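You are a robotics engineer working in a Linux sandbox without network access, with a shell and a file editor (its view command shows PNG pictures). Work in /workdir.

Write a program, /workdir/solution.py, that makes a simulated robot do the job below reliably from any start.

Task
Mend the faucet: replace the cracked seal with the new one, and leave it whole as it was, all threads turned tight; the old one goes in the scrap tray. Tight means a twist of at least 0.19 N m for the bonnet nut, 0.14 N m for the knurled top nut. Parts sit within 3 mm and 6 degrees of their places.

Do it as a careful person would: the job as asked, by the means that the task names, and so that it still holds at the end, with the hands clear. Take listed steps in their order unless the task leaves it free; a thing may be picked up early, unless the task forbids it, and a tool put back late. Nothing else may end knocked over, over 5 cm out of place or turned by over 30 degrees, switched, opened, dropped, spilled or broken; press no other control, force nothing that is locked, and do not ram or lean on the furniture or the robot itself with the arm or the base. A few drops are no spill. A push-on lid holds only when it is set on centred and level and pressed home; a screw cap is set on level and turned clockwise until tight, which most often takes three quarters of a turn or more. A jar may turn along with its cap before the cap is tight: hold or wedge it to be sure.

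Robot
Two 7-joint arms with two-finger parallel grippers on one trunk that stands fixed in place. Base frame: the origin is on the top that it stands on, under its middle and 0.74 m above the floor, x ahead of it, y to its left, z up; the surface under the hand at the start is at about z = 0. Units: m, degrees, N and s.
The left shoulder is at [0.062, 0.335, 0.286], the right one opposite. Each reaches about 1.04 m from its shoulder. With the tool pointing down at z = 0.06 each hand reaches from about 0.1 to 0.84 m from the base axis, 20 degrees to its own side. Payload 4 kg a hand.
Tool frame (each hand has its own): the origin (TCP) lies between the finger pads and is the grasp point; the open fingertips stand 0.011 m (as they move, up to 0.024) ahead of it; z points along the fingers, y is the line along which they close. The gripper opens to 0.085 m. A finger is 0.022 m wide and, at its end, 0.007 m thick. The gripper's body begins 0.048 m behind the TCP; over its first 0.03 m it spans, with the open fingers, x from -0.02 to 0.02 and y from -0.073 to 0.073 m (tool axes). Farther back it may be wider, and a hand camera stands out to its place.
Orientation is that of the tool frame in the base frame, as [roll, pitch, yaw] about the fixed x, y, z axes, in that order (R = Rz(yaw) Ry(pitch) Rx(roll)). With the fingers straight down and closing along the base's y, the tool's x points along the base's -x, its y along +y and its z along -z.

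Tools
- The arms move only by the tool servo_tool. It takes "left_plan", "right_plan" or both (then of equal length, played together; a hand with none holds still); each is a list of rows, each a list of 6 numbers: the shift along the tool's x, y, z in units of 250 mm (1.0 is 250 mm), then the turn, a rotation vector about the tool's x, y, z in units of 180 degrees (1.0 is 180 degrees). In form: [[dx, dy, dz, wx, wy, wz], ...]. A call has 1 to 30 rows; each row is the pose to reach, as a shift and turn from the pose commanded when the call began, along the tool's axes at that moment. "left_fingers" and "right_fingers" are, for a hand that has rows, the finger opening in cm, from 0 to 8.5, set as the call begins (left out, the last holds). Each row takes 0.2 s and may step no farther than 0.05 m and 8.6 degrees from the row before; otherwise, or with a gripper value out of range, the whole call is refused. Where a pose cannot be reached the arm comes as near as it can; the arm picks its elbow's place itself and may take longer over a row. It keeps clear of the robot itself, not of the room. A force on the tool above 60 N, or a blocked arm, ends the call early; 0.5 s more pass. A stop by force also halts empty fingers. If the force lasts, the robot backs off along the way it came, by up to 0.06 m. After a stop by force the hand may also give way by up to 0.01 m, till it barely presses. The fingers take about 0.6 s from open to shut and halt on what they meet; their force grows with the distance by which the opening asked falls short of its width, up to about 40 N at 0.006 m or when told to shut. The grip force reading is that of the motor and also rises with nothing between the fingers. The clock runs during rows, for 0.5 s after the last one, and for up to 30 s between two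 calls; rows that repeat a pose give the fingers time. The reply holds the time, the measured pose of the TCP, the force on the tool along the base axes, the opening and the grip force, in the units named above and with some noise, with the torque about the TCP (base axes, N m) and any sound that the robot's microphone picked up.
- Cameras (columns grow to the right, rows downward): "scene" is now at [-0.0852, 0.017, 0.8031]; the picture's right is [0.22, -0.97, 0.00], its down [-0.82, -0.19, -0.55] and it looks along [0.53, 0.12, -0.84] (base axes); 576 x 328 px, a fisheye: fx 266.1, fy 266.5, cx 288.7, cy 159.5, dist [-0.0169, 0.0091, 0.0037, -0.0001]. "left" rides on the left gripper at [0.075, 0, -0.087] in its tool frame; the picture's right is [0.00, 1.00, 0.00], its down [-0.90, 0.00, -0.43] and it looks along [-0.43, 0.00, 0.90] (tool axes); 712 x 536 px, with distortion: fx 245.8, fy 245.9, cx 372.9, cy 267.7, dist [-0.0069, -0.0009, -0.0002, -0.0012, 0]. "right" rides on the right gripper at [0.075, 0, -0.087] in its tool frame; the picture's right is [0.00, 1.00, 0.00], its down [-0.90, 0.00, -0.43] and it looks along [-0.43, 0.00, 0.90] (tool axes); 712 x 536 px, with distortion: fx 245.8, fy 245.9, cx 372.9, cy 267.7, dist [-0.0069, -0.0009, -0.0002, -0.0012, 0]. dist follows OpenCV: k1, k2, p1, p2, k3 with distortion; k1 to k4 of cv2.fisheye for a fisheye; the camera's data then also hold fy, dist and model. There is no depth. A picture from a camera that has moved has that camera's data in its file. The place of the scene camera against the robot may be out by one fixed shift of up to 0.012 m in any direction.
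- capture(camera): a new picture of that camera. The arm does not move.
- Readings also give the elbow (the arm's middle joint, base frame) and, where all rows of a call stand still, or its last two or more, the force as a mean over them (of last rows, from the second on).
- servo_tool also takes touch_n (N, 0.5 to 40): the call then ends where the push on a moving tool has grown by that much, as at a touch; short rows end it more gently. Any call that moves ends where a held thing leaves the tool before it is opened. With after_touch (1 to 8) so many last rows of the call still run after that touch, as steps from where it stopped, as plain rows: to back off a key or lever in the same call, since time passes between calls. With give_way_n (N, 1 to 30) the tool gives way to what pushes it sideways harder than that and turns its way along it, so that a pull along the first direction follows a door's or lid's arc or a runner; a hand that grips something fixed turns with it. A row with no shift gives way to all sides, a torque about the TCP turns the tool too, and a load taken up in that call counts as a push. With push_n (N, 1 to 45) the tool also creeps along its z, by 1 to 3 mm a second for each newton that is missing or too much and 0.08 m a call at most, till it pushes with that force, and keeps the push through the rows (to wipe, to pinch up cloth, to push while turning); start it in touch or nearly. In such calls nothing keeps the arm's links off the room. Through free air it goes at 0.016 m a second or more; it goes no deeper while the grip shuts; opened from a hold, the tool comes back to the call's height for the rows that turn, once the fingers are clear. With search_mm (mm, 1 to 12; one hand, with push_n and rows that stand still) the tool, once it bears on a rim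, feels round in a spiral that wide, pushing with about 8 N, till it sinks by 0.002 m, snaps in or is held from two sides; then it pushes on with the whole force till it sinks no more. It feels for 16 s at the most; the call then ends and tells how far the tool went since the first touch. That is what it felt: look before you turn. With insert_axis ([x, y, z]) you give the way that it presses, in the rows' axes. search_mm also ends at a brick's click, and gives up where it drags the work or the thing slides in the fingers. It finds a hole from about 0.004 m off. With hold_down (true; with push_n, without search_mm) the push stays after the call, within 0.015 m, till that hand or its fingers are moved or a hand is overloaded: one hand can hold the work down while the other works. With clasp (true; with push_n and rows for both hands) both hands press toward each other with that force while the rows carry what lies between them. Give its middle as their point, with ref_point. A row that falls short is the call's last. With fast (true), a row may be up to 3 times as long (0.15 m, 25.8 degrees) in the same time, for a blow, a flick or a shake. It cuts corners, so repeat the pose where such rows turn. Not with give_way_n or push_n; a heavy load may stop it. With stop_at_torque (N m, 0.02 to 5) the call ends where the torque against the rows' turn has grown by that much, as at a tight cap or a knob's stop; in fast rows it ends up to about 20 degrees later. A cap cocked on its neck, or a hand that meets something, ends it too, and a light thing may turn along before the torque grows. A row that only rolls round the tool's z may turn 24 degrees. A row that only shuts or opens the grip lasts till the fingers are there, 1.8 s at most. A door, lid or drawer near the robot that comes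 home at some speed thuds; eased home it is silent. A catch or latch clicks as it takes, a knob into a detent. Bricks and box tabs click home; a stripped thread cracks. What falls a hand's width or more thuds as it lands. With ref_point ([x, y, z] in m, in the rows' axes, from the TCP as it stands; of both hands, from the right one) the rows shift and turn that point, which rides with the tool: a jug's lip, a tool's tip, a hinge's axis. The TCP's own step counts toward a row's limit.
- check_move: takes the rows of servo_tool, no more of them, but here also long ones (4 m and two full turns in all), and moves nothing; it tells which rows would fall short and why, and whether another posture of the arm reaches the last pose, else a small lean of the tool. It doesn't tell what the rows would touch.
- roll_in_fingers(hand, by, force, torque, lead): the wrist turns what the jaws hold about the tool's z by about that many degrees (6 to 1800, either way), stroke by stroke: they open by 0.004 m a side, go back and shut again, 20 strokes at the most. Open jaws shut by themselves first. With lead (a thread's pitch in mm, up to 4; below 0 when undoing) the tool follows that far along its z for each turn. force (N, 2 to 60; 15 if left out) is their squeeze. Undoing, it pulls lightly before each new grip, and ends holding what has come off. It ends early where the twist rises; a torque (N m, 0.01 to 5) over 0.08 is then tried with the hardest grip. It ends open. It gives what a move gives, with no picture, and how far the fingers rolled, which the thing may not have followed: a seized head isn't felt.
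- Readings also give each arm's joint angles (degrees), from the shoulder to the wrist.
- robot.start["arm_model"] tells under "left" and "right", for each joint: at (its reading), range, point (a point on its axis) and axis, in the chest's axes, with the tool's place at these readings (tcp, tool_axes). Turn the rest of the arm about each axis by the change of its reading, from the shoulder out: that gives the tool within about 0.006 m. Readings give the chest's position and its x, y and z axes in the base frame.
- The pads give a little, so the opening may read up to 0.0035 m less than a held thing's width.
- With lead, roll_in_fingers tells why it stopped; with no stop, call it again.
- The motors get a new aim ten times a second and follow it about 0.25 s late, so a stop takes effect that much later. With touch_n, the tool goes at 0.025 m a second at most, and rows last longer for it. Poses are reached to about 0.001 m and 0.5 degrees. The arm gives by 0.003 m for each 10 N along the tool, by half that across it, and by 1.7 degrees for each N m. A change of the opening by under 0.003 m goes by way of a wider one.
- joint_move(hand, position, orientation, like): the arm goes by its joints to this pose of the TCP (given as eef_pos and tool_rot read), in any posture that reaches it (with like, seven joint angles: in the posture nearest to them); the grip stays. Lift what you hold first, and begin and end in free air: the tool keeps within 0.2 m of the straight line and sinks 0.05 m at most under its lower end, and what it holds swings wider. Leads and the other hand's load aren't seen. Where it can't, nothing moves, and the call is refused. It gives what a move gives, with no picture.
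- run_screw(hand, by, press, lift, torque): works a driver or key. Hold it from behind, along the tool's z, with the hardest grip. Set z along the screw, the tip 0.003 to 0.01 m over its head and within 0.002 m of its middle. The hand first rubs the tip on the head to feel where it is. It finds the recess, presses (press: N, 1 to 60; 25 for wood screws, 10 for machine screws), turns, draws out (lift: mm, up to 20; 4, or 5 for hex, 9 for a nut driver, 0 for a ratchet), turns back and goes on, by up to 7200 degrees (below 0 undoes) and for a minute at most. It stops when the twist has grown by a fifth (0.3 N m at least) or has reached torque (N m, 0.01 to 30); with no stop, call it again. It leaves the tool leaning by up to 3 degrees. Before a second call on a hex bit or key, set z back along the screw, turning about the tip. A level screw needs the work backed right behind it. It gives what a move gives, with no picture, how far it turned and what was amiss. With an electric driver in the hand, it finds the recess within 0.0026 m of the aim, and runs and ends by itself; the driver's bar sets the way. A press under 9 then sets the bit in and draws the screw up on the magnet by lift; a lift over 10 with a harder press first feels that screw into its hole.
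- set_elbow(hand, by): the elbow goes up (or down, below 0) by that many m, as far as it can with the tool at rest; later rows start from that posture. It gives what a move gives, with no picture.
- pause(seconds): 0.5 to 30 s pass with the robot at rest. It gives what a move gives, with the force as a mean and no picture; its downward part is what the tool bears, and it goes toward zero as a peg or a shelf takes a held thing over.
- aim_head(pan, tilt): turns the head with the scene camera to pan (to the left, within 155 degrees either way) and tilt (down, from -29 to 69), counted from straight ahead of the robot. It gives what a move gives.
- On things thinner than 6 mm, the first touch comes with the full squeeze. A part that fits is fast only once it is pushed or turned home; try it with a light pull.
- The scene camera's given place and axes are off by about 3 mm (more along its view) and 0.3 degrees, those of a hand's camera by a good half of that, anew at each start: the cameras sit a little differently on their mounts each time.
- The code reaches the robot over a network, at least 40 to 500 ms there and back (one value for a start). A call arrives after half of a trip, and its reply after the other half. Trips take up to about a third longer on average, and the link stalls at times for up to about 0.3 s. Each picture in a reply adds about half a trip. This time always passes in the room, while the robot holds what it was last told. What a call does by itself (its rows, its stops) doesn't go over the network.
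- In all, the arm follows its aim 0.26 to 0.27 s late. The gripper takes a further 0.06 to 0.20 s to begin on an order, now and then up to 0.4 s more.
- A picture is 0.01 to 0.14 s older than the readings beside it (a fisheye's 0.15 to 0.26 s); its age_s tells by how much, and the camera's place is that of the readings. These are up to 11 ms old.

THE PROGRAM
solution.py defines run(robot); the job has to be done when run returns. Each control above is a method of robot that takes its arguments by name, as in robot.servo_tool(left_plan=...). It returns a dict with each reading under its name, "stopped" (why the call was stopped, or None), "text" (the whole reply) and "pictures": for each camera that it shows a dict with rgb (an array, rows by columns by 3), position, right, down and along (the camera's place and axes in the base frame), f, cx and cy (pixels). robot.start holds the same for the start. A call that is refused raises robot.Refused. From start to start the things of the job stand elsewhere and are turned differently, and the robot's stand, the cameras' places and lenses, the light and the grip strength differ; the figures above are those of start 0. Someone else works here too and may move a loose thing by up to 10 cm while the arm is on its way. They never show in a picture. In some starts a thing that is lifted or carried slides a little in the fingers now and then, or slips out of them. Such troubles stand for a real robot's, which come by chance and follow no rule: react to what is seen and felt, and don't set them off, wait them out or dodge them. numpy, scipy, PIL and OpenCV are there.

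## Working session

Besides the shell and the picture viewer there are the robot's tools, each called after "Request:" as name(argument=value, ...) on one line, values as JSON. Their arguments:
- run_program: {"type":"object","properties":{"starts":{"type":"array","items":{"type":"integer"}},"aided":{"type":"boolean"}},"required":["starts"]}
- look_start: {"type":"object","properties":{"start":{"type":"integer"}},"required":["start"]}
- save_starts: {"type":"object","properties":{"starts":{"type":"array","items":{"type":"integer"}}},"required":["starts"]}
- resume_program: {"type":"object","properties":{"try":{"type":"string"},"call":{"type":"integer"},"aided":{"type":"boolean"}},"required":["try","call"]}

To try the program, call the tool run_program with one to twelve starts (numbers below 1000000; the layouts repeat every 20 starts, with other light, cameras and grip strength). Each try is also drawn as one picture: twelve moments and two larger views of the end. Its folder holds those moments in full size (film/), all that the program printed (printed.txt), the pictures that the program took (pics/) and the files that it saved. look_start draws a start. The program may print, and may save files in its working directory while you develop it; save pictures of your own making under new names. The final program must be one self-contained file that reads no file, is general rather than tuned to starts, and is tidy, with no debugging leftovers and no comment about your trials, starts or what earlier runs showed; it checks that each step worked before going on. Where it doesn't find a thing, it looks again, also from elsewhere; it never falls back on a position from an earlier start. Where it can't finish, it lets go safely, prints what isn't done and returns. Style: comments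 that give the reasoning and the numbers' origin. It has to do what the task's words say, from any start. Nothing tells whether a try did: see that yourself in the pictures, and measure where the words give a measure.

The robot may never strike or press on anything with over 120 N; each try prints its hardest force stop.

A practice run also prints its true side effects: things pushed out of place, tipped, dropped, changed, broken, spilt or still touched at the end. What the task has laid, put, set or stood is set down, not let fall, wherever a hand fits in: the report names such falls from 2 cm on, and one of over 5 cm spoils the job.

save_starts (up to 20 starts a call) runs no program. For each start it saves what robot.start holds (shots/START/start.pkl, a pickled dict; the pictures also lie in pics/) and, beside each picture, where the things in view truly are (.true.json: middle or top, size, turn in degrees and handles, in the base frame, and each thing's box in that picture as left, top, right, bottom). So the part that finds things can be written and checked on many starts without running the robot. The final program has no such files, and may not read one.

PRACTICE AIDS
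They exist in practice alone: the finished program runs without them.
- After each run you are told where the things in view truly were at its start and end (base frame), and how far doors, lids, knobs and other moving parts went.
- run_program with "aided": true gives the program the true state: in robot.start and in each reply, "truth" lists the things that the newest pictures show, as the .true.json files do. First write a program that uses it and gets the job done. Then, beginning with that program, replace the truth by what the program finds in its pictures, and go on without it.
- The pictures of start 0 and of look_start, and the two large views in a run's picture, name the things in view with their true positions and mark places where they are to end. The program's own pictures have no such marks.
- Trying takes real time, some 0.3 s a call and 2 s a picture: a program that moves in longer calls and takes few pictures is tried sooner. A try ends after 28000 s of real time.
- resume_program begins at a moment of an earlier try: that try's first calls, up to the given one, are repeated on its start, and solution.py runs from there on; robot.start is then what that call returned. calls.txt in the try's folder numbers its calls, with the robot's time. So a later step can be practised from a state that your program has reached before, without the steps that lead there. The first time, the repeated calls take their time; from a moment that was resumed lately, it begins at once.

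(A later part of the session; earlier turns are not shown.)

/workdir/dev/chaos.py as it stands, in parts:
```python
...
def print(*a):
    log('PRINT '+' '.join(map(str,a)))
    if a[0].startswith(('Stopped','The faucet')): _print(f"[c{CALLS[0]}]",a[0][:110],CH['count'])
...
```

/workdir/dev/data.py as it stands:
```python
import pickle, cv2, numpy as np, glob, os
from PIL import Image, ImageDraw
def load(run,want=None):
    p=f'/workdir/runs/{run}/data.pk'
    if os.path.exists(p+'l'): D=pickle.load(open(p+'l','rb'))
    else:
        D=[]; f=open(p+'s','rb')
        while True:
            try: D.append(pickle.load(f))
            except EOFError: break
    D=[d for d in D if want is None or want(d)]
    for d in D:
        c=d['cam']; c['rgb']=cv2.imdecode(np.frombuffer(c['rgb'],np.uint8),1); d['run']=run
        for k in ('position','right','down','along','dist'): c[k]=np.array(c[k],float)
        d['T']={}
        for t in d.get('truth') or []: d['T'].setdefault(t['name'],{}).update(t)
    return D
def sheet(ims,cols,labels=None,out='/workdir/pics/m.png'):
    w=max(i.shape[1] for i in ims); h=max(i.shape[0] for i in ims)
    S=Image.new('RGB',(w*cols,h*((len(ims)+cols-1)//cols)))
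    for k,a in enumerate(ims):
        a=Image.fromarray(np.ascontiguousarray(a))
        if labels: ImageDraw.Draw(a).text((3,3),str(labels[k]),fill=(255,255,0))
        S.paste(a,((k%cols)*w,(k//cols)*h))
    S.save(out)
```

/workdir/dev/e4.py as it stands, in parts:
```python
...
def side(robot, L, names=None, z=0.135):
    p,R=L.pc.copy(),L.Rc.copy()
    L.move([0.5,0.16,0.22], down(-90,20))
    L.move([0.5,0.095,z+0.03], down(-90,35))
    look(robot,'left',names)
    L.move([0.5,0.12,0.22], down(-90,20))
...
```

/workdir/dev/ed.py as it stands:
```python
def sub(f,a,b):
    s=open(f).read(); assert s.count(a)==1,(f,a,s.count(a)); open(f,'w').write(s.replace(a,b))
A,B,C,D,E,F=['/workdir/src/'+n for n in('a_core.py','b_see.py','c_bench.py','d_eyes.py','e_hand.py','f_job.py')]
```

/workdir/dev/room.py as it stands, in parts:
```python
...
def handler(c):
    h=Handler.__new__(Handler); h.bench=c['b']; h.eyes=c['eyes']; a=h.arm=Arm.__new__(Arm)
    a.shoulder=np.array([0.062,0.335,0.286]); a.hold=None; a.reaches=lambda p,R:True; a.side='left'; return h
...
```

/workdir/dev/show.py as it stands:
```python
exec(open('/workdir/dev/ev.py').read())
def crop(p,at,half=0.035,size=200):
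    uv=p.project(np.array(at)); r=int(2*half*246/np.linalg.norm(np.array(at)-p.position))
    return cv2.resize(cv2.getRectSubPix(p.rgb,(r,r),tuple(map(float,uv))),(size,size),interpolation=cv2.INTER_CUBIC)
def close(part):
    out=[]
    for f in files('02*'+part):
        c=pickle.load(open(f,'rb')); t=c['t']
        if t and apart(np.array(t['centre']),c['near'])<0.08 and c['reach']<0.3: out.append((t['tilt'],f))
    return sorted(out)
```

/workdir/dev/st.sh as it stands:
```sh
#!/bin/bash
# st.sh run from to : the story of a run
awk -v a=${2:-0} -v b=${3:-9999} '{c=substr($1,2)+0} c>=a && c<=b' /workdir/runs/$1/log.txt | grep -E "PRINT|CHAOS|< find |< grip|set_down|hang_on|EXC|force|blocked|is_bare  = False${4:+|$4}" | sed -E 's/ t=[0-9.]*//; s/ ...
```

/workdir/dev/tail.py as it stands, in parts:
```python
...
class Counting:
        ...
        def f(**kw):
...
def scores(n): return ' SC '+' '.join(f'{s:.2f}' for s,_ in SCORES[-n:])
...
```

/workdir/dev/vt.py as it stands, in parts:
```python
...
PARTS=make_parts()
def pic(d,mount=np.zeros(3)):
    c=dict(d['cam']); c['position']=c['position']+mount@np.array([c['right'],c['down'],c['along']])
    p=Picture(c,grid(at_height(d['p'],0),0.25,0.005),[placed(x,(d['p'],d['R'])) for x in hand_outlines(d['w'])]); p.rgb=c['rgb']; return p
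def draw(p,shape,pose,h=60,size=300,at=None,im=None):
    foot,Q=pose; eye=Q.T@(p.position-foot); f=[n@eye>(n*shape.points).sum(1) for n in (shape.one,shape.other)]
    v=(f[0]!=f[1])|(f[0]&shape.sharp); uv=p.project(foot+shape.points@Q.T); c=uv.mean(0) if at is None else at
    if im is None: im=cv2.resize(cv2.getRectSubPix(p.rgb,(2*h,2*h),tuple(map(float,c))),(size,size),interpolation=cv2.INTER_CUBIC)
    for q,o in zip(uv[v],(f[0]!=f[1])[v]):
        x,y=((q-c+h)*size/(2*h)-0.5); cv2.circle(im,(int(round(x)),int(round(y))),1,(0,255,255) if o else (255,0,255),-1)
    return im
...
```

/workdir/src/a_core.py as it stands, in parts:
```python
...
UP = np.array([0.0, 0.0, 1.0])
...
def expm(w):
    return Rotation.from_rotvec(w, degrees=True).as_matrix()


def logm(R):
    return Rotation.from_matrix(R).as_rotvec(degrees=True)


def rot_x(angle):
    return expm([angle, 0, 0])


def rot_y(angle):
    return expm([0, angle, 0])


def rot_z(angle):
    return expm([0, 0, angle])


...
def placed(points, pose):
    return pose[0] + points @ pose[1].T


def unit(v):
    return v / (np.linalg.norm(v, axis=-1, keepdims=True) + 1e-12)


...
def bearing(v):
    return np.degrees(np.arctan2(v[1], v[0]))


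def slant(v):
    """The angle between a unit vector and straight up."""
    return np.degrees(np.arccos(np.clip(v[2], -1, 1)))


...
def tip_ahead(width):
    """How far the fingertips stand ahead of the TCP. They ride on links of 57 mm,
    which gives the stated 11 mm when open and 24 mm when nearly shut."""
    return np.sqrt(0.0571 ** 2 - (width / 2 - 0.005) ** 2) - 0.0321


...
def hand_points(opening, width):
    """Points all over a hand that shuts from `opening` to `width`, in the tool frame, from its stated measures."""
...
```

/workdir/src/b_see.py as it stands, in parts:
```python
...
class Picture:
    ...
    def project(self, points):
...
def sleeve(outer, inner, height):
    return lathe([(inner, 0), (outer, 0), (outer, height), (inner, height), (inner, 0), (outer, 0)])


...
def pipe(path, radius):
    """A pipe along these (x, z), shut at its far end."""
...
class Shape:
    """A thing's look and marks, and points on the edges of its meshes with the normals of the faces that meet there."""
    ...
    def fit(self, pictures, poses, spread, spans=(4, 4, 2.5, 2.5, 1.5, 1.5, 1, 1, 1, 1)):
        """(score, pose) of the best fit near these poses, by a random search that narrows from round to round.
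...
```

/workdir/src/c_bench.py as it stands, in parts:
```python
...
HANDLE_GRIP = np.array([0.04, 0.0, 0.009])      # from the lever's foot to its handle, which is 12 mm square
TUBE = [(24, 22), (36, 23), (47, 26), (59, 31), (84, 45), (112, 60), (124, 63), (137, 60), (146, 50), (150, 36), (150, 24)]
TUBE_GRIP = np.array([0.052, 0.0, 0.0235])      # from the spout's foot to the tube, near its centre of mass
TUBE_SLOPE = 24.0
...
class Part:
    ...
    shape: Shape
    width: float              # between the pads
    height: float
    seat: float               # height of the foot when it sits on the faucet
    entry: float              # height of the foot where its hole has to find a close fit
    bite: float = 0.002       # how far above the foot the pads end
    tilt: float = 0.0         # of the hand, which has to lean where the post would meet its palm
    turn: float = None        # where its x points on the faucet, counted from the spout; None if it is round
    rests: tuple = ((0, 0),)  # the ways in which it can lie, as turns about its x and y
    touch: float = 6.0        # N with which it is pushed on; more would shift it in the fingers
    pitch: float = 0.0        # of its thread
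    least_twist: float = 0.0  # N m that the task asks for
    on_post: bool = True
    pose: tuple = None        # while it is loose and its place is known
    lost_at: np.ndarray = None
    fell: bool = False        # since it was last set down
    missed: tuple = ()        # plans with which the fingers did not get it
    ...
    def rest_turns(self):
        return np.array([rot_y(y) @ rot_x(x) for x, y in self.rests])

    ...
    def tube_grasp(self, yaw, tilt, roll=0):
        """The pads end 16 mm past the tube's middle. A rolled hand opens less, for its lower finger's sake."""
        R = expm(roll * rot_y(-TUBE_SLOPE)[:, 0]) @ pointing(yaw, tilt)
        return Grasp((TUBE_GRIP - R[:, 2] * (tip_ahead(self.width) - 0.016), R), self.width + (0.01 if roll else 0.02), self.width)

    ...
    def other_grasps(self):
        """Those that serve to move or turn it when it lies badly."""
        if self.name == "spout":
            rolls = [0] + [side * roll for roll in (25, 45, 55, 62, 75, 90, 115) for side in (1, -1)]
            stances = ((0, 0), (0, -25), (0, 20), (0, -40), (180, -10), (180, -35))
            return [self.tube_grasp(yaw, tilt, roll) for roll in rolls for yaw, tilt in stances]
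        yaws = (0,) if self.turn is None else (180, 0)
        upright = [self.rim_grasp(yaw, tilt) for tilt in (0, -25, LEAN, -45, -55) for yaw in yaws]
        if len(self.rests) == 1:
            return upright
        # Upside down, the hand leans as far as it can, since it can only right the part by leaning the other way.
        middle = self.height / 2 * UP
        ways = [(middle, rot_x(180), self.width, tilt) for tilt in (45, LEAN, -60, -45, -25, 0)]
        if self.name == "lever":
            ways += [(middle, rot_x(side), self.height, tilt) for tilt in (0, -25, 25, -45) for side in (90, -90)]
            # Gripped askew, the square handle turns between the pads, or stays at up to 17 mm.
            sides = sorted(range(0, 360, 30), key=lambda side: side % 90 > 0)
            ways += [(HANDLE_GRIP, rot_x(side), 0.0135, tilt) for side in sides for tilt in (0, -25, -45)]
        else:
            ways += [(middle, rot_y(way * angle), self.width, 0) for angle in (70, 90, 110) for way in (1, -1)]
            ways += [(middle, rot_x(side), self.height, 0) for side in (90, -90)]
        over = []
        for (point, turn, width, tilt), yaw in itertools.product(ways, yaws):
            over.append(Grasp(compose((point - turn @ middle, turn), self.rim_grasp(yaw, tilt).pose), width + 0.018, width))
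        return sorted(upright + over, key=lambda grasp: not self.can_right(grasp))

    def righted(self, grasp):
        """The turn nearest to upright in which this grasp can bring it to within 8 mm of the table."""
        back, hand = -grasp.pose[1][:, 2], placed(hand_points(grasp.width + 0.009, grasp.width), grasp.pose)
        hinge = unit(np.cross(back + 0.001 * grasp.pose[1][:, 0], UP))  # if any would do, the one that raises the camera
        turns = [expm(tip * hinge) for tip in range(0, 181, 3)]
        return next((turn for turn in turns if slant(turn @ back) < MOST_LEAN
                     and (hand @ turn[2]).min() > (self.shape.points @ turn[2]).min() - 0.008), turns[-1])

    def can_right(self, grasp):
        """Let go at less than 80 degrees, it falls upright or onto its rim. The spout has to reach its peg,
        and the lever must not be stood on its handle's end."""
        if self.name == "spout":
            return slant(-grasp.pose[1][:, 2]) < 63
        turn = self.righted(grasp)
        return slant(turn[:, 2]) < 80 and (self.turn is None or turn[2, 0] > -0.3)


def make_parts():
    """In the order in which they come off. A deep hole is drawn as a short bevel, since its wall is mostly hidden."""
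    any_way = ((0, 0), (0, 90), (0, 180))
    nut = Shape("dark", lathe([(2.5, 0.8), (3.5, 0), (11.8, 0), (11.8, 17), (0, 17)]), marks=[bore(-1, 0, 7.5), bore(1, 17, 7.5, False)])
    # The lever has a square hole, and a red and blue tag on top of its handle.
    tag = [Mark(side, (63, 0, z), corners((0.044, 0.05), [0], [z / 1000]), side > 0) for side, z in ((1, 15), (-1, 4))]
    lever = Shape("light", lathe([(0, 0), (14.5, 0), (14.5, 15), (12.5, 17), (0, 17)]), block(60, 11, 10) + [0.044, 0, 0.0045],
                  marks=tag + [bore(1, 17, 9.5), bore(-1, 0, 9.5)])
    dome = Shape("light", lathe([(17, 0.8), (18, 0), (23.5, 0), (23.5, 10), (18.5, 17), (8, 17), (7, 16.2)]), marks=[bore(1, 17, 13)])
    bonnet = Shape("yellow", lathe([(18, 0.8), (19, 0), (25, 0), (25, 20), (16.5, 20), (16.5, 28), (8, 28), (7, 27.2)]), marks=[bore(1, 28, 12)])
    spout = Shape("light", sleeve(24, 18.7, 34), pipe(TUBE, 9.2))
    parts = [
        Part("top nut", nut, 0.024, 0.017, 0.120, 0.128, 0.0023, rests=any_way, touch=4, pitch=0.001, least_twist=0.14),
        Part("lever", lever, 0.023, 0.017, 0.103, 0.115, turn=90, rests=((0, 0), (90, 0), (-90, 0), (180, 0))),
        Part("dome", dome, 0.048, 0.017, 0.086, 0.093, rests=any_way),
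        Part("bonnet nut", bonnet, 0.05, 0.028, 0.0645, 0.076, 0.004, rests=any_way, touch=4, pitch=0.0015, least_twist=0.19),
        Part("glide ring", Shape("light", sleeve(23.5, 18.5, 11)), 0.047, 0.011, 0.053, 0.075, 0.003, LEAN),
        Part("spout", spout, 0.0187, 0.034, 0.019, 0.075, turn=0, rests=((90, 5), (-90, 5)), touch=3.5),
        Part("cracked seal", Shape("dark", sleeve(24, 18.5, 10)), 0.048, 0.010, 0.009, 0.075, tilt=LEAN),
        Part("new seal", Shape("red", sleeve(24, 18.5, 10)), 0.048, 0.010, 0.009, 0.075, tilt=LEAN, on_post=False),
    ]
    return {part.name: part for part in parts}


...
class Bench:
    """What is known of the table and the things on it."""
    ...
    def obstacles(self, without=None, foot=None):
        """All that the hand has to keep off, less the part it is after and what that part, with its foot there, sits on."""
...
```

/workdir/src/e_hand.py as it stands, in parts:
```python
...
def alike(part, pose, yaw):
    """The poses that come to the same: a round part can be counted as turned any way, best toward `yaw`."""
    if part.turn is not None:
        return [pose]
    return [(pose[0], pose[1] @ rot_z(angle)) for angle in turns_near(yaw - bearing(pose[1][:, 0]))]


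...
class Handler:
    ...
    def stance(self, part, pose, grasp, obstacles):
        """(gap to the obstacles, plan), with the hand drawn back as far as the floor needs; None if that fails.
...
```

```bash
cd /workdir; for s in 46 52; do echo "=== $s"; dev/st.sh 025_start$s | awk '/CHAOS drop/{f=1} f' | head -24; done; for s in 40 41 47; do echo "=== $s"; dev/st.sh 025_start$s | awk '/CHAOS drop spout/{f=1} f' | grep -E "CHAOS|grip spout|PRINT|force" | head -14; done
```

```text
=== 46
c64 CHAOS drop top nut | p=[539,18,191] w=28.5
c65 PRINT it has slipped out of the fingers | p=[539,18,191] w=0.0
c76 < find top nut [539,18,0] 0.247 = (0.59 ([615,-182,11] [x-178.8 sl90])) ERR [1,-0,-0] true [0.606,-0.182,0.012] yaw -91.0 tilt 86 
c82 < find top nut [609,-182,0] 0.08 = (0.50 ([609,-173,11] [x-95.3 sl90])) ERR [3,0,-0] true [0.606,-0.182,0.012] yaw -91.0 tilt 86 
c82 PRINT the hand has no room at it | p=[681,-45,190] w=84.6
c93 < find top nut [539,18,0] 0.247 = (0.49 ([603,-170,9] [x-70.3 sl68])) ERR [-0,3,1] true [0.606,-0.182,0.012] yaw -91.0 tilt 86 
c99 < find top nut [605,-176,0] 0.08 = (0.49 ([609,-172,11] [x-93.5 sl90])) ERR [3,0,-0] true [0.606,-0.182,0.012] yaw -91.0 tilt 86 
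c105 < find top nut [539,18,0] 0.39 = (0.56 ([609,-181,7] [x120.4 sl21])) ERR [0,1,2] true [0.606,-0.182,0.012] yaw -91.0 tilt 86 
c111 < find top nut [607,-180,0] 0.08 = (0.61 ([615,-182,11] [x-179.4 sl90])) ERR [0,-0,-0] true [0.606,-0.182,0.012] yaw -91.0 tilt 86 
c111 PRINT the hand has no room at it | p=[682,-42,190] w=84.6
c122 < find top nut [539,18,0] 0.247 = (0.52 ([604,-170,12] [x138.2 sl72])) ERR [-0,3,3] true [0.606,-0.182,0.012] yaw -91.0 tilt 86 
c128 < find top nut [605,-175,0] 0.08 = (0.49 ([609,-173,11] [x-96.7 sl90])) ERR [2,0,-0] true [0.606,-0.182,0.012] yaw -91.0 tilt 86 
c134 < find top nut [539,18,0] 0.39 = (0.57 ([604,-185,3] [x126.5 sl25])) ERR [0,-0,-1] true [0.606,-0.182,0.012] yaw -91.0 tilt 86 
c140 < find top nut [606,-183,0] 0.08 = (0.56 ([610,-173,11] [x-98.7 sl90])) ERR [2,0,-0] true [0.606,-0.182,0.012] yaw -91.0 tilt 86 
c140 PRINT the hand has no room at it | p=[679,-48,190] w=84.6
c151 < find top nut [539,18,0] 0.247 = (0.49 ([604,-170,11] [x-85.4 sl69])) ERR [0,3,2] true [0.606,-0.182,0.012] yaw -91.0 tilt 86 
c157 < find top nut [605,-176,0] 0.08 = (0.48 ([609,-172,11] [x-95.2 sl90])) ERR [2,0,-0] true [0.606,-0.182,0.012] yaw -91.0 tilt 86 
c163 < find top nut [539,18,0] 0.39 = (0.56 ([605,-184,3] [x-81.7 sl20])) ERR [0,0,-0] true [0.606,-0.182,0.012] yaw -91.0 tilt 86 
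c169 < find top nut [605,-182,0] 0.08 = (0.61 ([615,-183,11] [x179.1 sl90])) ERR [1,-1,-0] true [0.606,-0.182,0.012] yaw -91.0 tilt 86 
c169 PRINT the hand has no room at it | p=[677,-44,188] w=84.6
c180 < find top nut [539,18,0] 0.247 = (0.57 ([598,-182,11] [x2.7 sl90])) ERR [1,-0,-0] true [0.606,-0.182,0.012] yaw -91.0 tilt 86 
c186 < find top nut [604,-182,0] 0.08 = (0.48 ([605,-173,11] [x-80.3 sl90])) ERR [0,0,-0] true [0.606,-0.182,0.012] yaw -91.0 tilt 86 
c192 < find top nut [539,18,0] 0.39 = (0.57 ([605,-185,2] [x139.1 sl23])) ERR [0,-0,-1] true [0.606,-0.182,0.012] yaw -91.0 tilt 86 
c198 < find top nut [606,-183,0] 0.08 = (0.52 ([610,-172,11] [x-99.3 sl90])) ERR [3,0,-0] true [0.606,-0.182,0.012] yaw -91.0 tilt 86 
=== 52
c97 CHAOS drop dome | p=[413,-15,117] w=52.0
c98 PRINT it has slipped out of the fingers | p=[413,-15,117] w=0.1
c109 < find dome [413,-15,0] 0.247 = (0.78 ([434,56,20] [x86.7 sl174])) ERR [1,-0,3] true [0.434,0.056,0.009] yaw 151.0 tilt 180 
c115 < find dome [435,55,0] 0.08 = (0.70 ([434,56,21] [x-81.4 sl173])) ERR [1,-0,3] true [0.434,0.056,0.009] yaw 151.0 tilt 180 
c119 PRINT the fingers do not get round it | p=[426,55,35] w=66.5
c130 < find dome [413,-15,0] 0.247 = (0.58 ([438,62,0] [x166.1 sl0])) ERR [4,6,-0] true [0.434,0.056,0.009] yaw 151.0 tilt 180 
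c136 < find dome [438,62,0] 0.08 = (0.59 ([434,55,21] [x159.3 sl171])) ERR [1,-0,3] true [0.434,0.056,0.009] yaw 151.0 tilt 180 
c141 PRINT the fingers do not get round it | p=[437,50,59] w=66.4
c144 PRINT the pose is out of reach | p=[437,49,238] w=74.1
c147 PRINT the pose is out of reach | p=[436,49,243] w=82.2
c150 PRINT the pose is out of reach | p=[437,49,250] w=85.4
c153 PRINT the pose is out of reach | p=[436,49,258] w=85.4
c156 PRINT the pose is out of reach | p=[435,50,263] w=85.4
c159 PRINT the pose is out of reach | p=[435,50,267] w=85.4
c162 PRINT the pose is out of reach | p=[432,52,279] w=85.4
c165 PRINT the pose is out of reach | p=[432,52,284] w=85.4
c168 PRINT the pose is out of reach | p=[432,52,291] w=85.4
c172 PRINT take off the dome; take off the bonnet nut; take off the glide ring; take off the spout; put the cracked seal in the tray; put on the new seal; put on the spou
=== 40
c274 CHAOS drop spout | p=[444,59,209] w=38.4
c275 PRINT it has slipped out of the fingers | p=[444,59,209] w=0.1
c300 < grip spout ([454,-55,29] [x65.8 sl90]) lean 34 yaw 93 work False  w=19.4
c328 < grip spout ([592,144,24] [x7.9 sl90]) lean 33 yaw -145 work False  w=20.0
c356 < grip spout ([591,148,23] [x8.3 sl90]) lean 33 yaw -145 work False  w=19.5
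c384 < grip spout ([592,146,23] [x8.9 sl90]) lean 33 yaw -144 work False  w=20.1
c412 < grip spout ([591,147,24] [x9.0 sl90]) lean 33 yaw -144 work False  w=19.9
c440 < grip spout ([592,144,25] [x10.0 sl90]) lean 33 yaw -143 work False  w=19.8
c450 PRINT it does not come to lie so that it can be gripped | p=[615,200,61] w=29.5
c475 < grip spout ([592,145,24] [x11.3 sl90]) lean 33 yaw -142 work False  w=19.5
c503 < grip spout ([590,147,23] [x11.7 sl90]) lean 33 yaw -141 work False  w=19.8
c506 CHAOS drop spout | p=[630,187,151] w=39.9
c507 PRINT it has slipped out of the fingers | p=[630,187,150] w=0.0
c532 < grip spout ([621,111,27] [x28.9 sl97]) lean 50 yaw -119 work False  w=19.7
=== 41
c322 CHAOS drop spout | p=[544,111,210] w=22.4
c323 PRINT it has slipped out of the fingers | p=[544,111,210] w=0.0
c348 < grip spout ([539,42,30] [x57.9 sl90]) lean 33 yaw -95 work False  w=18.8
c376 < grip spout ([429,285,23] [x14.6 sl90]) lean 33 yaw -138 work False  w=19.4
c404 < grip spout ([421,289,23] [x13.7 sl90]) lean 33 yaw -139 work False  w=19.9
c411 CHAOS drop spout | p=[458,332,56] w=23.9
c412 PRINT it has slipped out of the fingers | p=[458,332,57] w=0.1
c437 < grip spout ([362,379,23] [x41.7 sl90]) lean 33 yaw -165 work False  w=19.4
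c465 < grip spout ([435,271,24] [x161.3 sl90]) lean 33 yaw -46 work False  w=19.4
c493 < grip spout ([432,274,24] [x160.8 sl90]) lean 33 yaw -46 work False  w=19.7
c521 < grip spout ([433,275,23] [x160.0 sl90]) lean 33 yaw -47 work False  w=19.5
c549 < grip spout ([435,274,24] [x159.6 sl90]) lean 33 yaw -47 work False  w=20.0
c577 < grip spout ([436,274,23] [x159.4 sl90]) lean 33 yaw -48 work False  w=19.7
c587 PRINT it does not come to lie so that it can be gripped | p=[418,330,60] w=29.0
=== 47
c327 CHAOS drop spout | p=[545,60,210] w=23.4
c328 PRINT it has slipped out of the fingers | p=[545,60,209] w=0.0
c353 < grip spout ([515,-136,23] [x129.6 sl90]) lean 38 yaw 103 work False  w=19.8
c357 CHAOS drop spout | p=[506,-76,189] w=23.6
c358 PRINT it has slipped out of the fingers | p=[506,-75,189] w=0.0
c383 < grip spout ([447,-126,24] [x87.7 sl90]) lean 38 yaw 61 work False  w=19.4
c410 < grip spout ([412,14,23] [x-95.8 sl90]) lean 33 yaw 57 work False  w=19.5
c437 < grip spout ([409,13,23] [x-96.8 sl90]) lean 33 yaw 56 work False  w=19.7
c464 < grip spout ([409,12,23] [x-98.3 sl90]) lean 33 yaw 55 work False  w=20.2
c491 < grip spout ([409,12,23] [x-84.3 sl90]) lean 33 yaw 69 work False  w=19.9
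c518 < grip spout ([408,12,23] [x-85.1 sl90]) lean 33 yaw 68 work False  w=20.3
c528 PRINT it does not come to lie so that it can be gripped | p=[363,-25,60] w=28.5
c552 < grip spout ([409,13,23] [x-85.8 sl90]) lean 33 yaw 67 work False  w=19.7
c579 < grip spout ([409,13,23] [x-87.1 sl90]) lean 33 yaw 66 work False  w=19.6
```

```bash
cd /workdir; cat > /tmp/v3.py <<'E'
exec(open('/workdir/dev/vt.py').read())
D=load('025_start50',lambda d:376<d['call']<400 and 'views' in d['tag'])
P=PARTS['spout']; pics=[pic(d,d['mount']) for d in D[-6:]]
sc,pose=P.shape.fit(pics,(np.array([0.591,0.145,0.024]),rot_z(0.1)@rot_y(5)@rot_x(-90)),np.array([0.002,0.002,0.001,2,2,2]))
sc2,pose2=P.shape.fit(pics,(np.array([0.591,0.145,0.024]),rot_z(0.1)@rot_y(5)@rot_x(90)),np.array([0.002,0.002,0.001,2,2,2]))
print(sc,sc2)
if sc2>sc: pose=pose2
print(pose[0],logm(pose[1]))
sheet([draw(p,P.shape,pose,110,480) for p in pics],3)
E
python3 /tmp/v3.py
```

```text
0.6417420325544675 0.2910259802865305
[0.59155308 0.14466267 0.02623448] [-93.64645478   2.62952755   4.00883449]
```

View /workdir/pics/m.png

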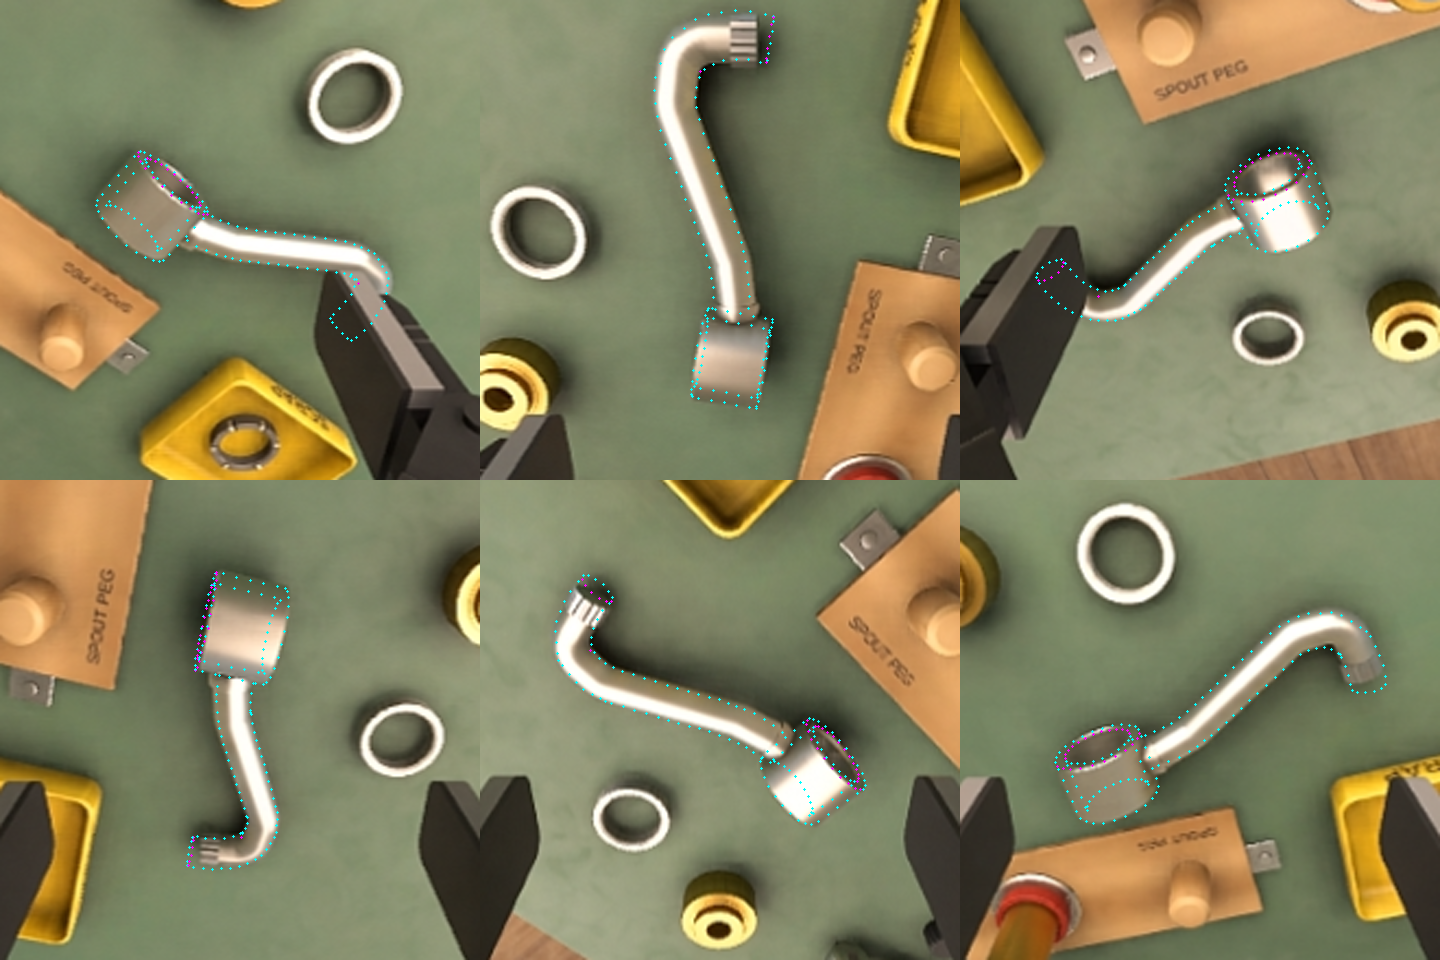

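```bash
cd /workdir; for r in runs/025_*; do echo $r $(grep -c '< find ' $r/log.txt) $(grep -c ' PIC ' $r/log.txt) $(grep END $r/log.txt | cut -d'|' -f1) $(stat -c %y $r/log.txt | cut -c12-19); done; du -sh runs; df -h /workdir | tail -1
cat > /tmp/v4.py <<'E'
exec(open('/workdir/dev/vt.py').read())
P=PARTS['spout']; sets=[]
for run,a,b,foot,yaw in [('025_start50',376,394,[0.591,0.145,0.024],0),('025_start48',466,484,[0.633,0.147,0.024],131.5),('025_start47',412,432,[0.409,0.013,0.024],-96.8)]:
    D=load(run,lambda d:a<d['call']<b+8 and 'views' in d['tag']); pics=[pic(d,d['mount']) for d in D[-6:]]
    sc,pose=max((P.shape.fit(pics,(np.array(foot),rot_z(yaw)@rot_y(5)@rot_x(s)),np.array([0.002,0.002,0.001,2,2,2])) for s in (90,-90)),key=lambda f:f[0])
    print(run,len(D),sc); sets.append([pics,pose])
T=np.array(TUBE,float); T[-1,1]=30; T[-2,1]=39
def shape(x): return Shape('light',sleeve(24,18.7,34),pipe(x[:-1].reshape(-1,2),x[-1]))
def score(x):
    s=shape(x); return np.mean([s.scores(p,f[None],R[None],1.2)[0] for p,(f,R) in sets])
x=np.r_[T.ravel(),9.2]; best=score(x); print(best)
free=[1,3,5,7,9,11,13,15,16,18,20,21,22]
for rnd,step in enumerate((1,1,0.7,0.5,0.5)):
    for i in free:
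        for d in (step,-step):
            while True:
                y=x.copy(); y[i]+=d*(0.3 if i==22 else 1); s=score(y)
                if s<=best: break
                x,best=y,s
    for st in sets: st[1]=shape(x).fit(st[0],st[1],np.array([0.0007]*3+[0.7]*3),(1.2,)*4)[1]
    best=score(x); print(round(best,3),x.round(1).tolist())
print([(logm(rot_z(-bearing(R[:,0]))@R).round(1),f[2].round(4)) for _,(f,R) in sets])
sheet([draw(p,shape(x),sets[k][1],110,400) for k in (0,1) for p in sets[k][0][1:5]],4)
E
python3 /tmp/v4.py
```

```text
runs/025_start40 129 460 c2088 t=7097.0 END cpu 3967 05:10:06
runs/025_start41 137 487 c2168 t=6180.9 END cpu 2793 04:25:20
runs/025_start44 7 45 c477 t=1119.1 END cpu 118 01:41:24
runs/025_start45 3 33 c437 t=1129.7 END cpu 64 01:38:59
runs/025_start46 41 126 c366 t=1237.2 END cpu 501 01:53:32
runs/025_start47 131 466 c2055 t=7028.7 END cpu 2704 04:41:20
runs/025_start48 69 245 c1165 t=3681.5 END cpu 1896 03:12:42
runs/025_start49 27 96 c491 t=1642.8 END cpu 777 02:09:33
runs/025_start50 95 334 c1495 t=4944.4 END cpu 2562 03:52:13
runs/025_start51 5 39 c474 t=1082.2 END cpu 97 01:38:19
runs/025_start52 5 21 c172 t=436.4 END cpu 89 01:24:16
runs/025_start53 11 60 c547 t=1339.2 END cpu 203 01:49:15
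6.4G	runs
/dev/vda        252G  8.2G   73G  11% /
025_start50 6 0.6418681077182554
025_start48 6 0.6144382770957927
025_start47 6 0.6143588202693633
0.6997680874879584
0.75 [24.0, 14.0, 36.0, 21.0, 47.0, 24.0, 59.0, 30.0, 84.0, 45.0, 112.0, 61.0, 124.0, 64.0, 137.0, 61.0, 146.0, 50.0, 148.0, 39.0, 149.0, 30.0, 9.2]
0.756 [24.0, 16.0, 36.0, 21.0, 47.0, 24.0, 59.0, 30.0, 84.0, 44.0, 112.0, 61.0, 124.0, 64.0, 137.0, 61.0, 147.0, 50.0, 148.0, 39.0, 149.0, 30.0, 9.2]
0.759 [24.0, 16.0, 36.0, 21.0, 47.0, 24.0, 59.0, 29.3, 84.0, 44.0, 112.0, 60.3, 124.0, 64.0, 137.0, 61.7, 147.0, 50.0, 148.0, 39.0, 149.0, 30.0, 9.2]
0.761 [24.0, 15.5, 36.0, 21.0, 47.0, 24.0, 59.0, 29.3, 84.0, 44.0, 112.0, 60.3, 124.0, 64.0, 137.0, 61.7, 147.0, 50.0, 147.5, 39.0, 149.5, 30.5, 9.4]
0.761 [24.0, 15.5, 36.0, 21.0, 47.0, 24.0, 59.0, 29.3, 84.0, 44.0, 112.0, 60.3, 124.0, 64.0, 137.0, 61.7, 147.0, 50.0, 147.5, 39.0, 149.5, 30.5, 9.4]
[(array([-91.4,   3.7,   3.8]), np.float64(0.0251)), (array([91.9,  3.7, -3.9]), np.float64(0.0263)), (array([91.7,  4.1, -4.2]), np.float64(0.0264))]
```

View /workdir/pics/m.png

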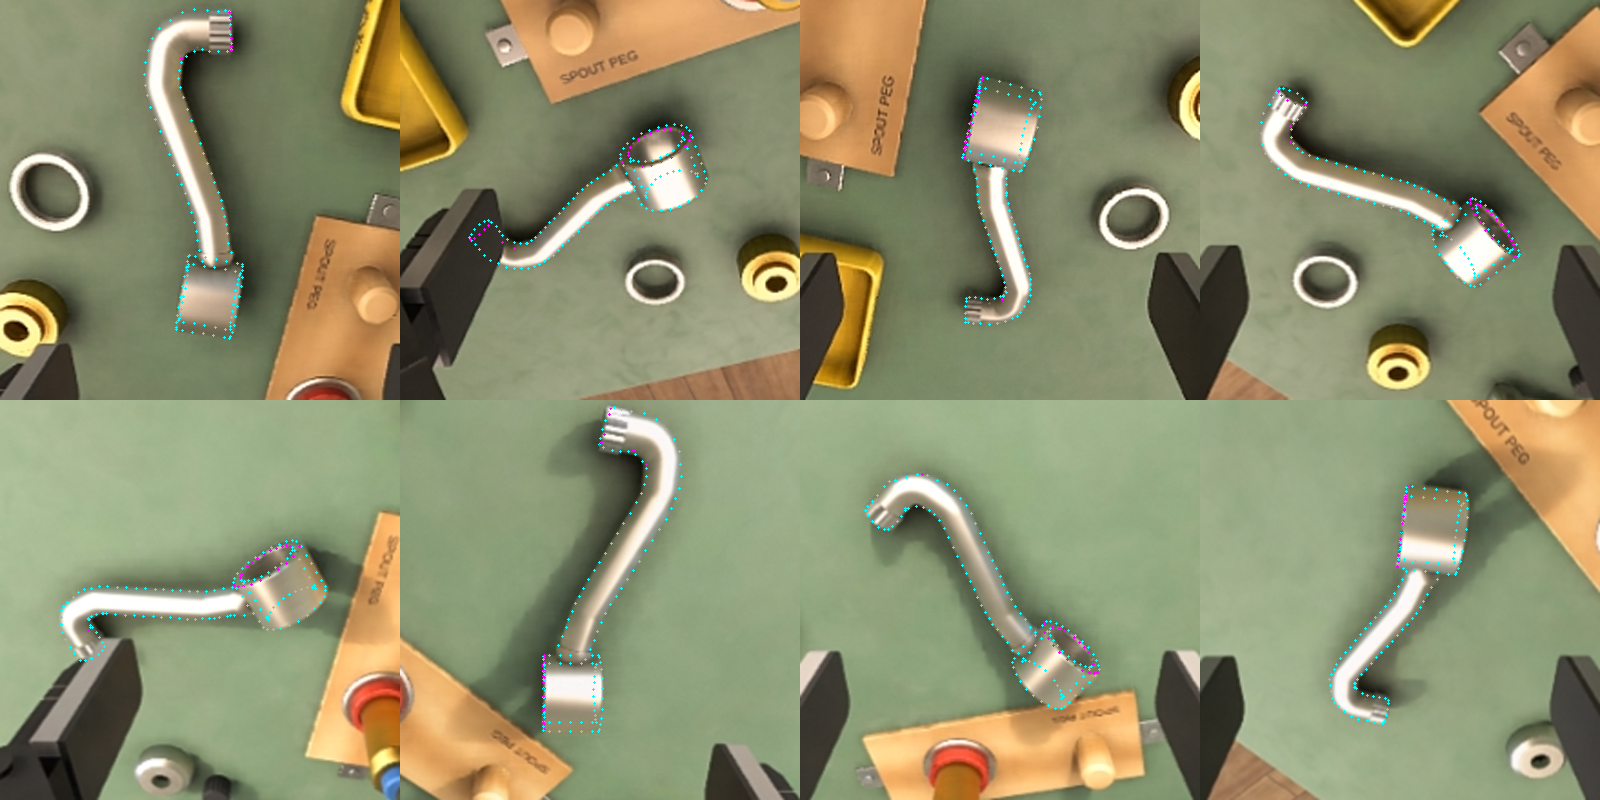

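```bash
cd /workdir; cat > /tmp/e3.py <<'E'
exec(open('/workdir/dev/ed.py').read())
sub(C,'''TUBE = [(24, 22), (36, 23), (47, 26), (59, 31), (84, 45), (112, 60), (124, 63), (137, 60), (146, 50), (150, 36), (150, 24)]
TUBE_GRIP = np.array([0.052, 0.0, 0.0235])  ''','''TUBE = [(24, 17), (36, 20), (47, 24), (59, 29.5), (84, 44), (112, 60), (124, 64), (137, 61), (146, 51), (148, 39), (149, 30)]
TUBE_GRIP = np.array([0.052, 0.0, 0.026])   ''')
sub(C,'The pads end 16 mm past','The pads end 18 mm past'); sub(C,'tip_ahead(self.width) - 0.016), R)','tip_ahead(self.width) - 0.018), R)')
sub(C,'pipe(TUBE, 9.2)','pipe(TUBE, 9.3)')
sub(C,'rests=((90, 5), (-90, 5)), touch=3.5','rests=((0, 13), (90, 5), (-90, 5), (180, -14.5)), touch=3.5')
sub(C,'the ways in which it can lie, as turns about its x and y','the ways in which it can lie, upright first, as turns about its x and y')
sub(C,'(25, 45, 55, 62, 75, 90, 115)','(25, 45, 55, 65, 80, 100, 120, 140, 160)')
sub(C,'''        back, hand = -grasp.pose[1][:, 2], placed(hand_points(grasp.width + 0.009, grasp.width), grasp.pose)
        hinge = unit(np.cross(back + 0.001 * grasp.pose[1][:, 0], UP))  # if any would do, the one that raises the camera
        turns = [expm(tip * hinge) for tip in range(0, 181, 3)]
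''','''        back, hand = -grasp.pose[1][:, 2], placed(hand_points(grasp.width + 0.009, grasp.width), grasp.pose)
        upright = self.rest_turns()[0]
        hinge = unit(np.cross(upright @ (back + 0.001 * grasp.pose[1][:, 0]), UP))  # if any would do, the one that raises the camera
        turns = [expm(tip * hinge) @ upright for tip in range(0, 181, 3)]
''')
sub(C,'''        """Let go at less than 80 degrees, it falls upright or onto its rim. The spout has to reach its peg,
        and the lever must not be stood on its handle's end."""
        if self.name == "spout":
            return slant(-grasp.pose[1][:, 2]) < 63
        turn = self.righted(grasp)
        return slant(turn[:, 2]) < 80 and (self.turn is None or turn[2, 0] > -0.3)
''','''        """Let go at less than 80 degrees, it falls upright or onto its side. A handle or tube must not be stood on its end."""
        turn = self.righted(grasp)
        return slant(turn[:, 2]) < 80 and (self.turn is None or abs(turn[2, 0]) < 0.5)
''')
E
python3 /tmp/e3.py; cat > /tmp/v5.py <<'E'
exec(open('/workdir/dev/room.py').read().split("if __name__")[0])
P=PARTS['spout']
for g in P.work_grasps+P.other_grasps[::1]:
    t=P.righted(g); R=g.pose[1]
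    if R[1,2]>=-1e-6: print(f"back {slant(-R[:,2]):.0f} roll {np.degrees(np.arctan2(R[1,2],-R[2,2])):.0f} -> sl {slant(t[:,2]):.0f} x {t[2,0]:.2f} lean {slant(-t@R[:,2]):.0f} {P.can_right(g)}",end=' | ')
print()
P=PARTS['lever']; print([ (round(slant(P.righted(g)[:,2])),round(P.righted(g)[2,0],1),round(slant(-g.pose[1][:,2]))) for g in P.other_grasps if P.can_right(g)])
d=load('025_start46',lambda d:d['call']==111)[0]; b=Bench()
for k,v in d['bench'].items(): setattr(b,k,v)
for k,(o,p,l) in d['parts'].items(): q=b.parts[k]; q.on_post,q.pose,q.lost_at=o,p,l
h=handler(dict(b=b,eyes=None)); P=b.parts['top nut']; P.pose=(np.array([.615,-.182,.011]),rot_z(-90)@rot_x(90))
print(P.pose[1][:,2]); poses=alike(P,P.pose,0); ob=b.obstacles(P)
res=[(h.stance(P,q,g,ob),k) for k,g in enumerate(P.other_grasps) for q in poses]; res=sorted([(round(r[0],4),k,round(slant(-r[1].hand[1][:,2]))) for r,k in res if r],reverse=True); print(res[:8])
p=pic(d,d['mount']); im=p.rgb.copy()
for x,y,r,z in b.others[3:]: cv2.circle(im,tuple(p.project(np.array([x,y,0])).astype(int)),2,(255,0,0),-1)
sheet([im],1)
E
python3 /tmp/v5.py
```

```text
back 25 roll 0 -> sl 13 x -0.22 lean 38 True | back 10 roll -0 -> sl 13 x -0.22 lean 3 True | back 0 roll 0 -> sl 13 x -0.22 lean 13 True | back 0 roll 0 -> sl 13 x -0.22 lean 13 True | back 25 roll 0 -> sl 13 x -0.22 lean 38 True | back 20 roll 0 -> sl 13 x -0.22 lean 7 True | back 40 roll 0 -> sl 13 x -0.22 lean 53 True | back 10 roll -0 -> sl 13 x -0.22 lean 3 True | back 35 roll -0 -> sl 13 x -0.22 lean 22 True | back 23 roll 23 -> sl 13 x -0.22 lean 27 True | back 32 roll 18 -> sl 10 x -0.18 lean 40 True | back 31 roll 26 -> sl 13 x -0.22 lean 26 True | back 43 roll 14 -> sl 13 x -0.22 lean 56 True | back 26 roll 24 -> sl 13 x -0.22 lean 25 True | back 43 roll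 29 -> sl 15 x -0.26 lean 30 True | back 41 roll 41 -> sl 12 x -0.18 lean 39 True | back 43 roll 32 -> sl 9 x -0.14 lean 47 True | back 48 roll 46 -> sl 16 x -0.24 lean 36 True | back 50 roll 26 -> sl 8 x -0.13 lean 56 True | back 44 roll 43 -> sl 13 x -0.21 lean 38 True | back 56 roll 51 -> sl 16 x -0.27 lean 44 True | back 50 roll 49 -> sl 12 x -0.19 lean 48 True | back 49 roll 40 -> sl 9 x -0.14 lean 53 True | back 57 roll 56 -> sl 18 x -0.23 lean 43 True | back 53 roll 31 -> sl 6 x -0.08 lean 56 True | back 53 roll 53 -> sl 13 x -0.21 lean 48 True | back 64 roll 61 -> sl 16 x -0.26 lean 53 True | back 59 roll 58 -> sl 13 x -0.17 lean 54 True | back 56 roll 47 -> sl 9 x -0.07 lean 53 True | back 66 roll 65 -> sl 20 x -0.22 lean 50 True | back 58 roll 37 -> sl 6 x 0.01 lean 54 True | back 62 roll 62 -> sl 14 x -0.19 lean 54 True | back 72 roll 71 -> sl 20 x -0.28 lean 56 True | back 72 roll 71 -> sl 20 x -0.08 lean 56 True | back 66 roll 58 -> sl 10 x -0.03 lean 60 True | back 79 roll 79 -> sl 27 x -0.19 lean 55 True | back 64 roll 45 -> sl 9 x 0.06 lean 58 True | back 75 roll 75 -> sl 22 x -0.14 lean 57 True | back 86 roll 85 -> sl 30 x -0.29 lean 58 True | back 89 roll 89 -> sl 30 x 0.04 lean 61 True | back 78 roll 73 -> sl 19 x 0.14 lean 61 True | back 97 roll 98 -> sl 42 x -0.10 lean 57 True | back 73 roll 56 -> sl 13 x 0.15 lean 60 True | back 93 roll 93 -> sl 34 x -0.03 lean 61 True | back 103 roll 104 -> sl 48 x -0.27 lean 57 True | back 105 roll 108 -> sl 37 x 0.17 lean 70 True | back 90 roll 89 -> sl 23 x 0.24 lean 67 True | back 115 roll 116 -> sl 56 x 0.03 lean 61 True | back 80 roll 66 -> sl 19 x 0.26 lean 63 True | back 110 roll 112 -> sl 47 x 0.14 lean 64 True | back 122 roll 122 -> sl 68 x -0.19 lean 55 True | back 118 roll 129 -> sl 52 x 0.45 lean 68 True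 | back 99 roll 110 -> sl 34 x 0.46 lean 65 True | back 132 roll 136 -> sl 65 x 0.21 lean 68 True | back 87 roll 78 -> sl 27 x 0.41 lean 60 True | back 125 roll 133 -> sl 54 x 0.33 lean 73 True | back 140 roll 140 -> sl 88 x -0.08 lean 54 False | back 128 roll 153 -> sl 61 x 0.74 lean 68 False | back 105 roll 139 -> sl 39 x 0.59 lean 66 False | back 146 roll 158 -> sl 79 x 0.56 lean 68 False | back 91 roll 94 -> sl 29 x 0.48 lean 61 True | back 137 roll 156 -> sl 62 x 0.65 lean 76 False | back 157 roll 160 -> sl 105 x 0.03 lean 55 False | 
[(0, np.float64(0.0), 0), (0, np.float64(0.0), 0), (0, np.float64(0.0), 25), (0, np.float64(0.0), 25), (0, np.float64(0.0), 38), (0, np.float64(0.0), 38), (0, np.float64(0.0), 45), (0, np.float64(0.0), 45), (0, np.float64(0.0), 55), (0, np.float64(0.0), 55), (36, np.float64(0.0), 90), (36, np.float64(-0.0), 90), (36, np.float64(0.0), 90), (36, np.float64(-0.0), 90), (33, np.float64(-0.2), 90), (36, np.float64(0.2), 90), (33, np.float64(-0.2), 90), (36, np.float64(0.2), 90), (36, np.float64(0.2), 90), (33, np.float64(-0.2), 90), (36, np.float64(0.2), 90), (33, np.float64(-0.2), 90), (27, np.float64(-0.3), 90), (36, np.float64(0.4), 90), (27, np.float64(-0.3), 90), (36, np.float64(0.4), 90), (0, np.float64(0.0), 0), (0, np.float64(0.0), 0), (0, np.float64(0.0), 25), (0, np.float64(0.0), 25), (0, np.float64(0.0), 45), (0, np.float64(0.0), 45), (36, np.float64(0.0), 90), (36, np.float64(-0.0), 90), (36, np.float64(-0.2), 90), (30, np.float64(0.2), 90), (33, np.float64(-0.4), 90), (27, np.float64(0.3), 90), (36, np.float64(0.0), 90), (36, np.float64(-0.0), 90), (36, np.float64(-0.2), 90), (30, np.float64(0.2), 90), (33, np.float64(-0.4), 90), (27, np.float64(0.3), 90), (0, np.float64(0.0), 30), (0, np.float64(0.0), 30), (0, np.float64(0.0),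 38), (0, np.float64(0.0), 38), (0, np.float64(0.0), 52), (0, np.float64(0.0), 52), (9, np.float64(0.0), 60), (9, np.float64(-0.0), 60), (18, np.float64(-0.1), 63), (9, np.float64(0.1), 63), (18, np.float64(-0.2), 69), (12, np.float64(0.2), 69), (66, np.float64(0.0), 120), (66, np.float64(-0.0), 120), (63, np.float64(-0.4), 117), (54, np.float64(0.4), 117), (66, np.float64(0.0), 120), (66, np.float64(-0.0), 120), (63, np.float64(-0.4), 117), (54, np.float64(0.4), 117), (9, np.float64(0.0), 60), (9, np.float64(-0.0), 60), (18, np.float64(-0.1), 63), (9, np.float64(0.1), 63), (18, np.float64(-0.2), 69), (12, np.float64(0.2), 69), (0, np.float64(0.0), 30), (0, np.float64(0.0), 30), (0, np.float64(0.0), 38), (0, np.float64(0.0), 38), (0, np.float64(0.0), 52), (0, np.float64(0.0), 52)]
[-1.00000000e+00 -2.22044605e-16  2.22044605e-16]
[(np.float64(-0.0112), 14, 60), (np.float64(-0.0115), 15, 30), (np.float64(-0.0115), 14, 30), (np.float64(-0.0119), 15, 45), (np.float64(-0.0119), 14, 45), (np.float64(-0.0119), 9, 20), (np.float64(-0.0119), 8, 20), (np.float64(-0.013), 4, 35)]
```

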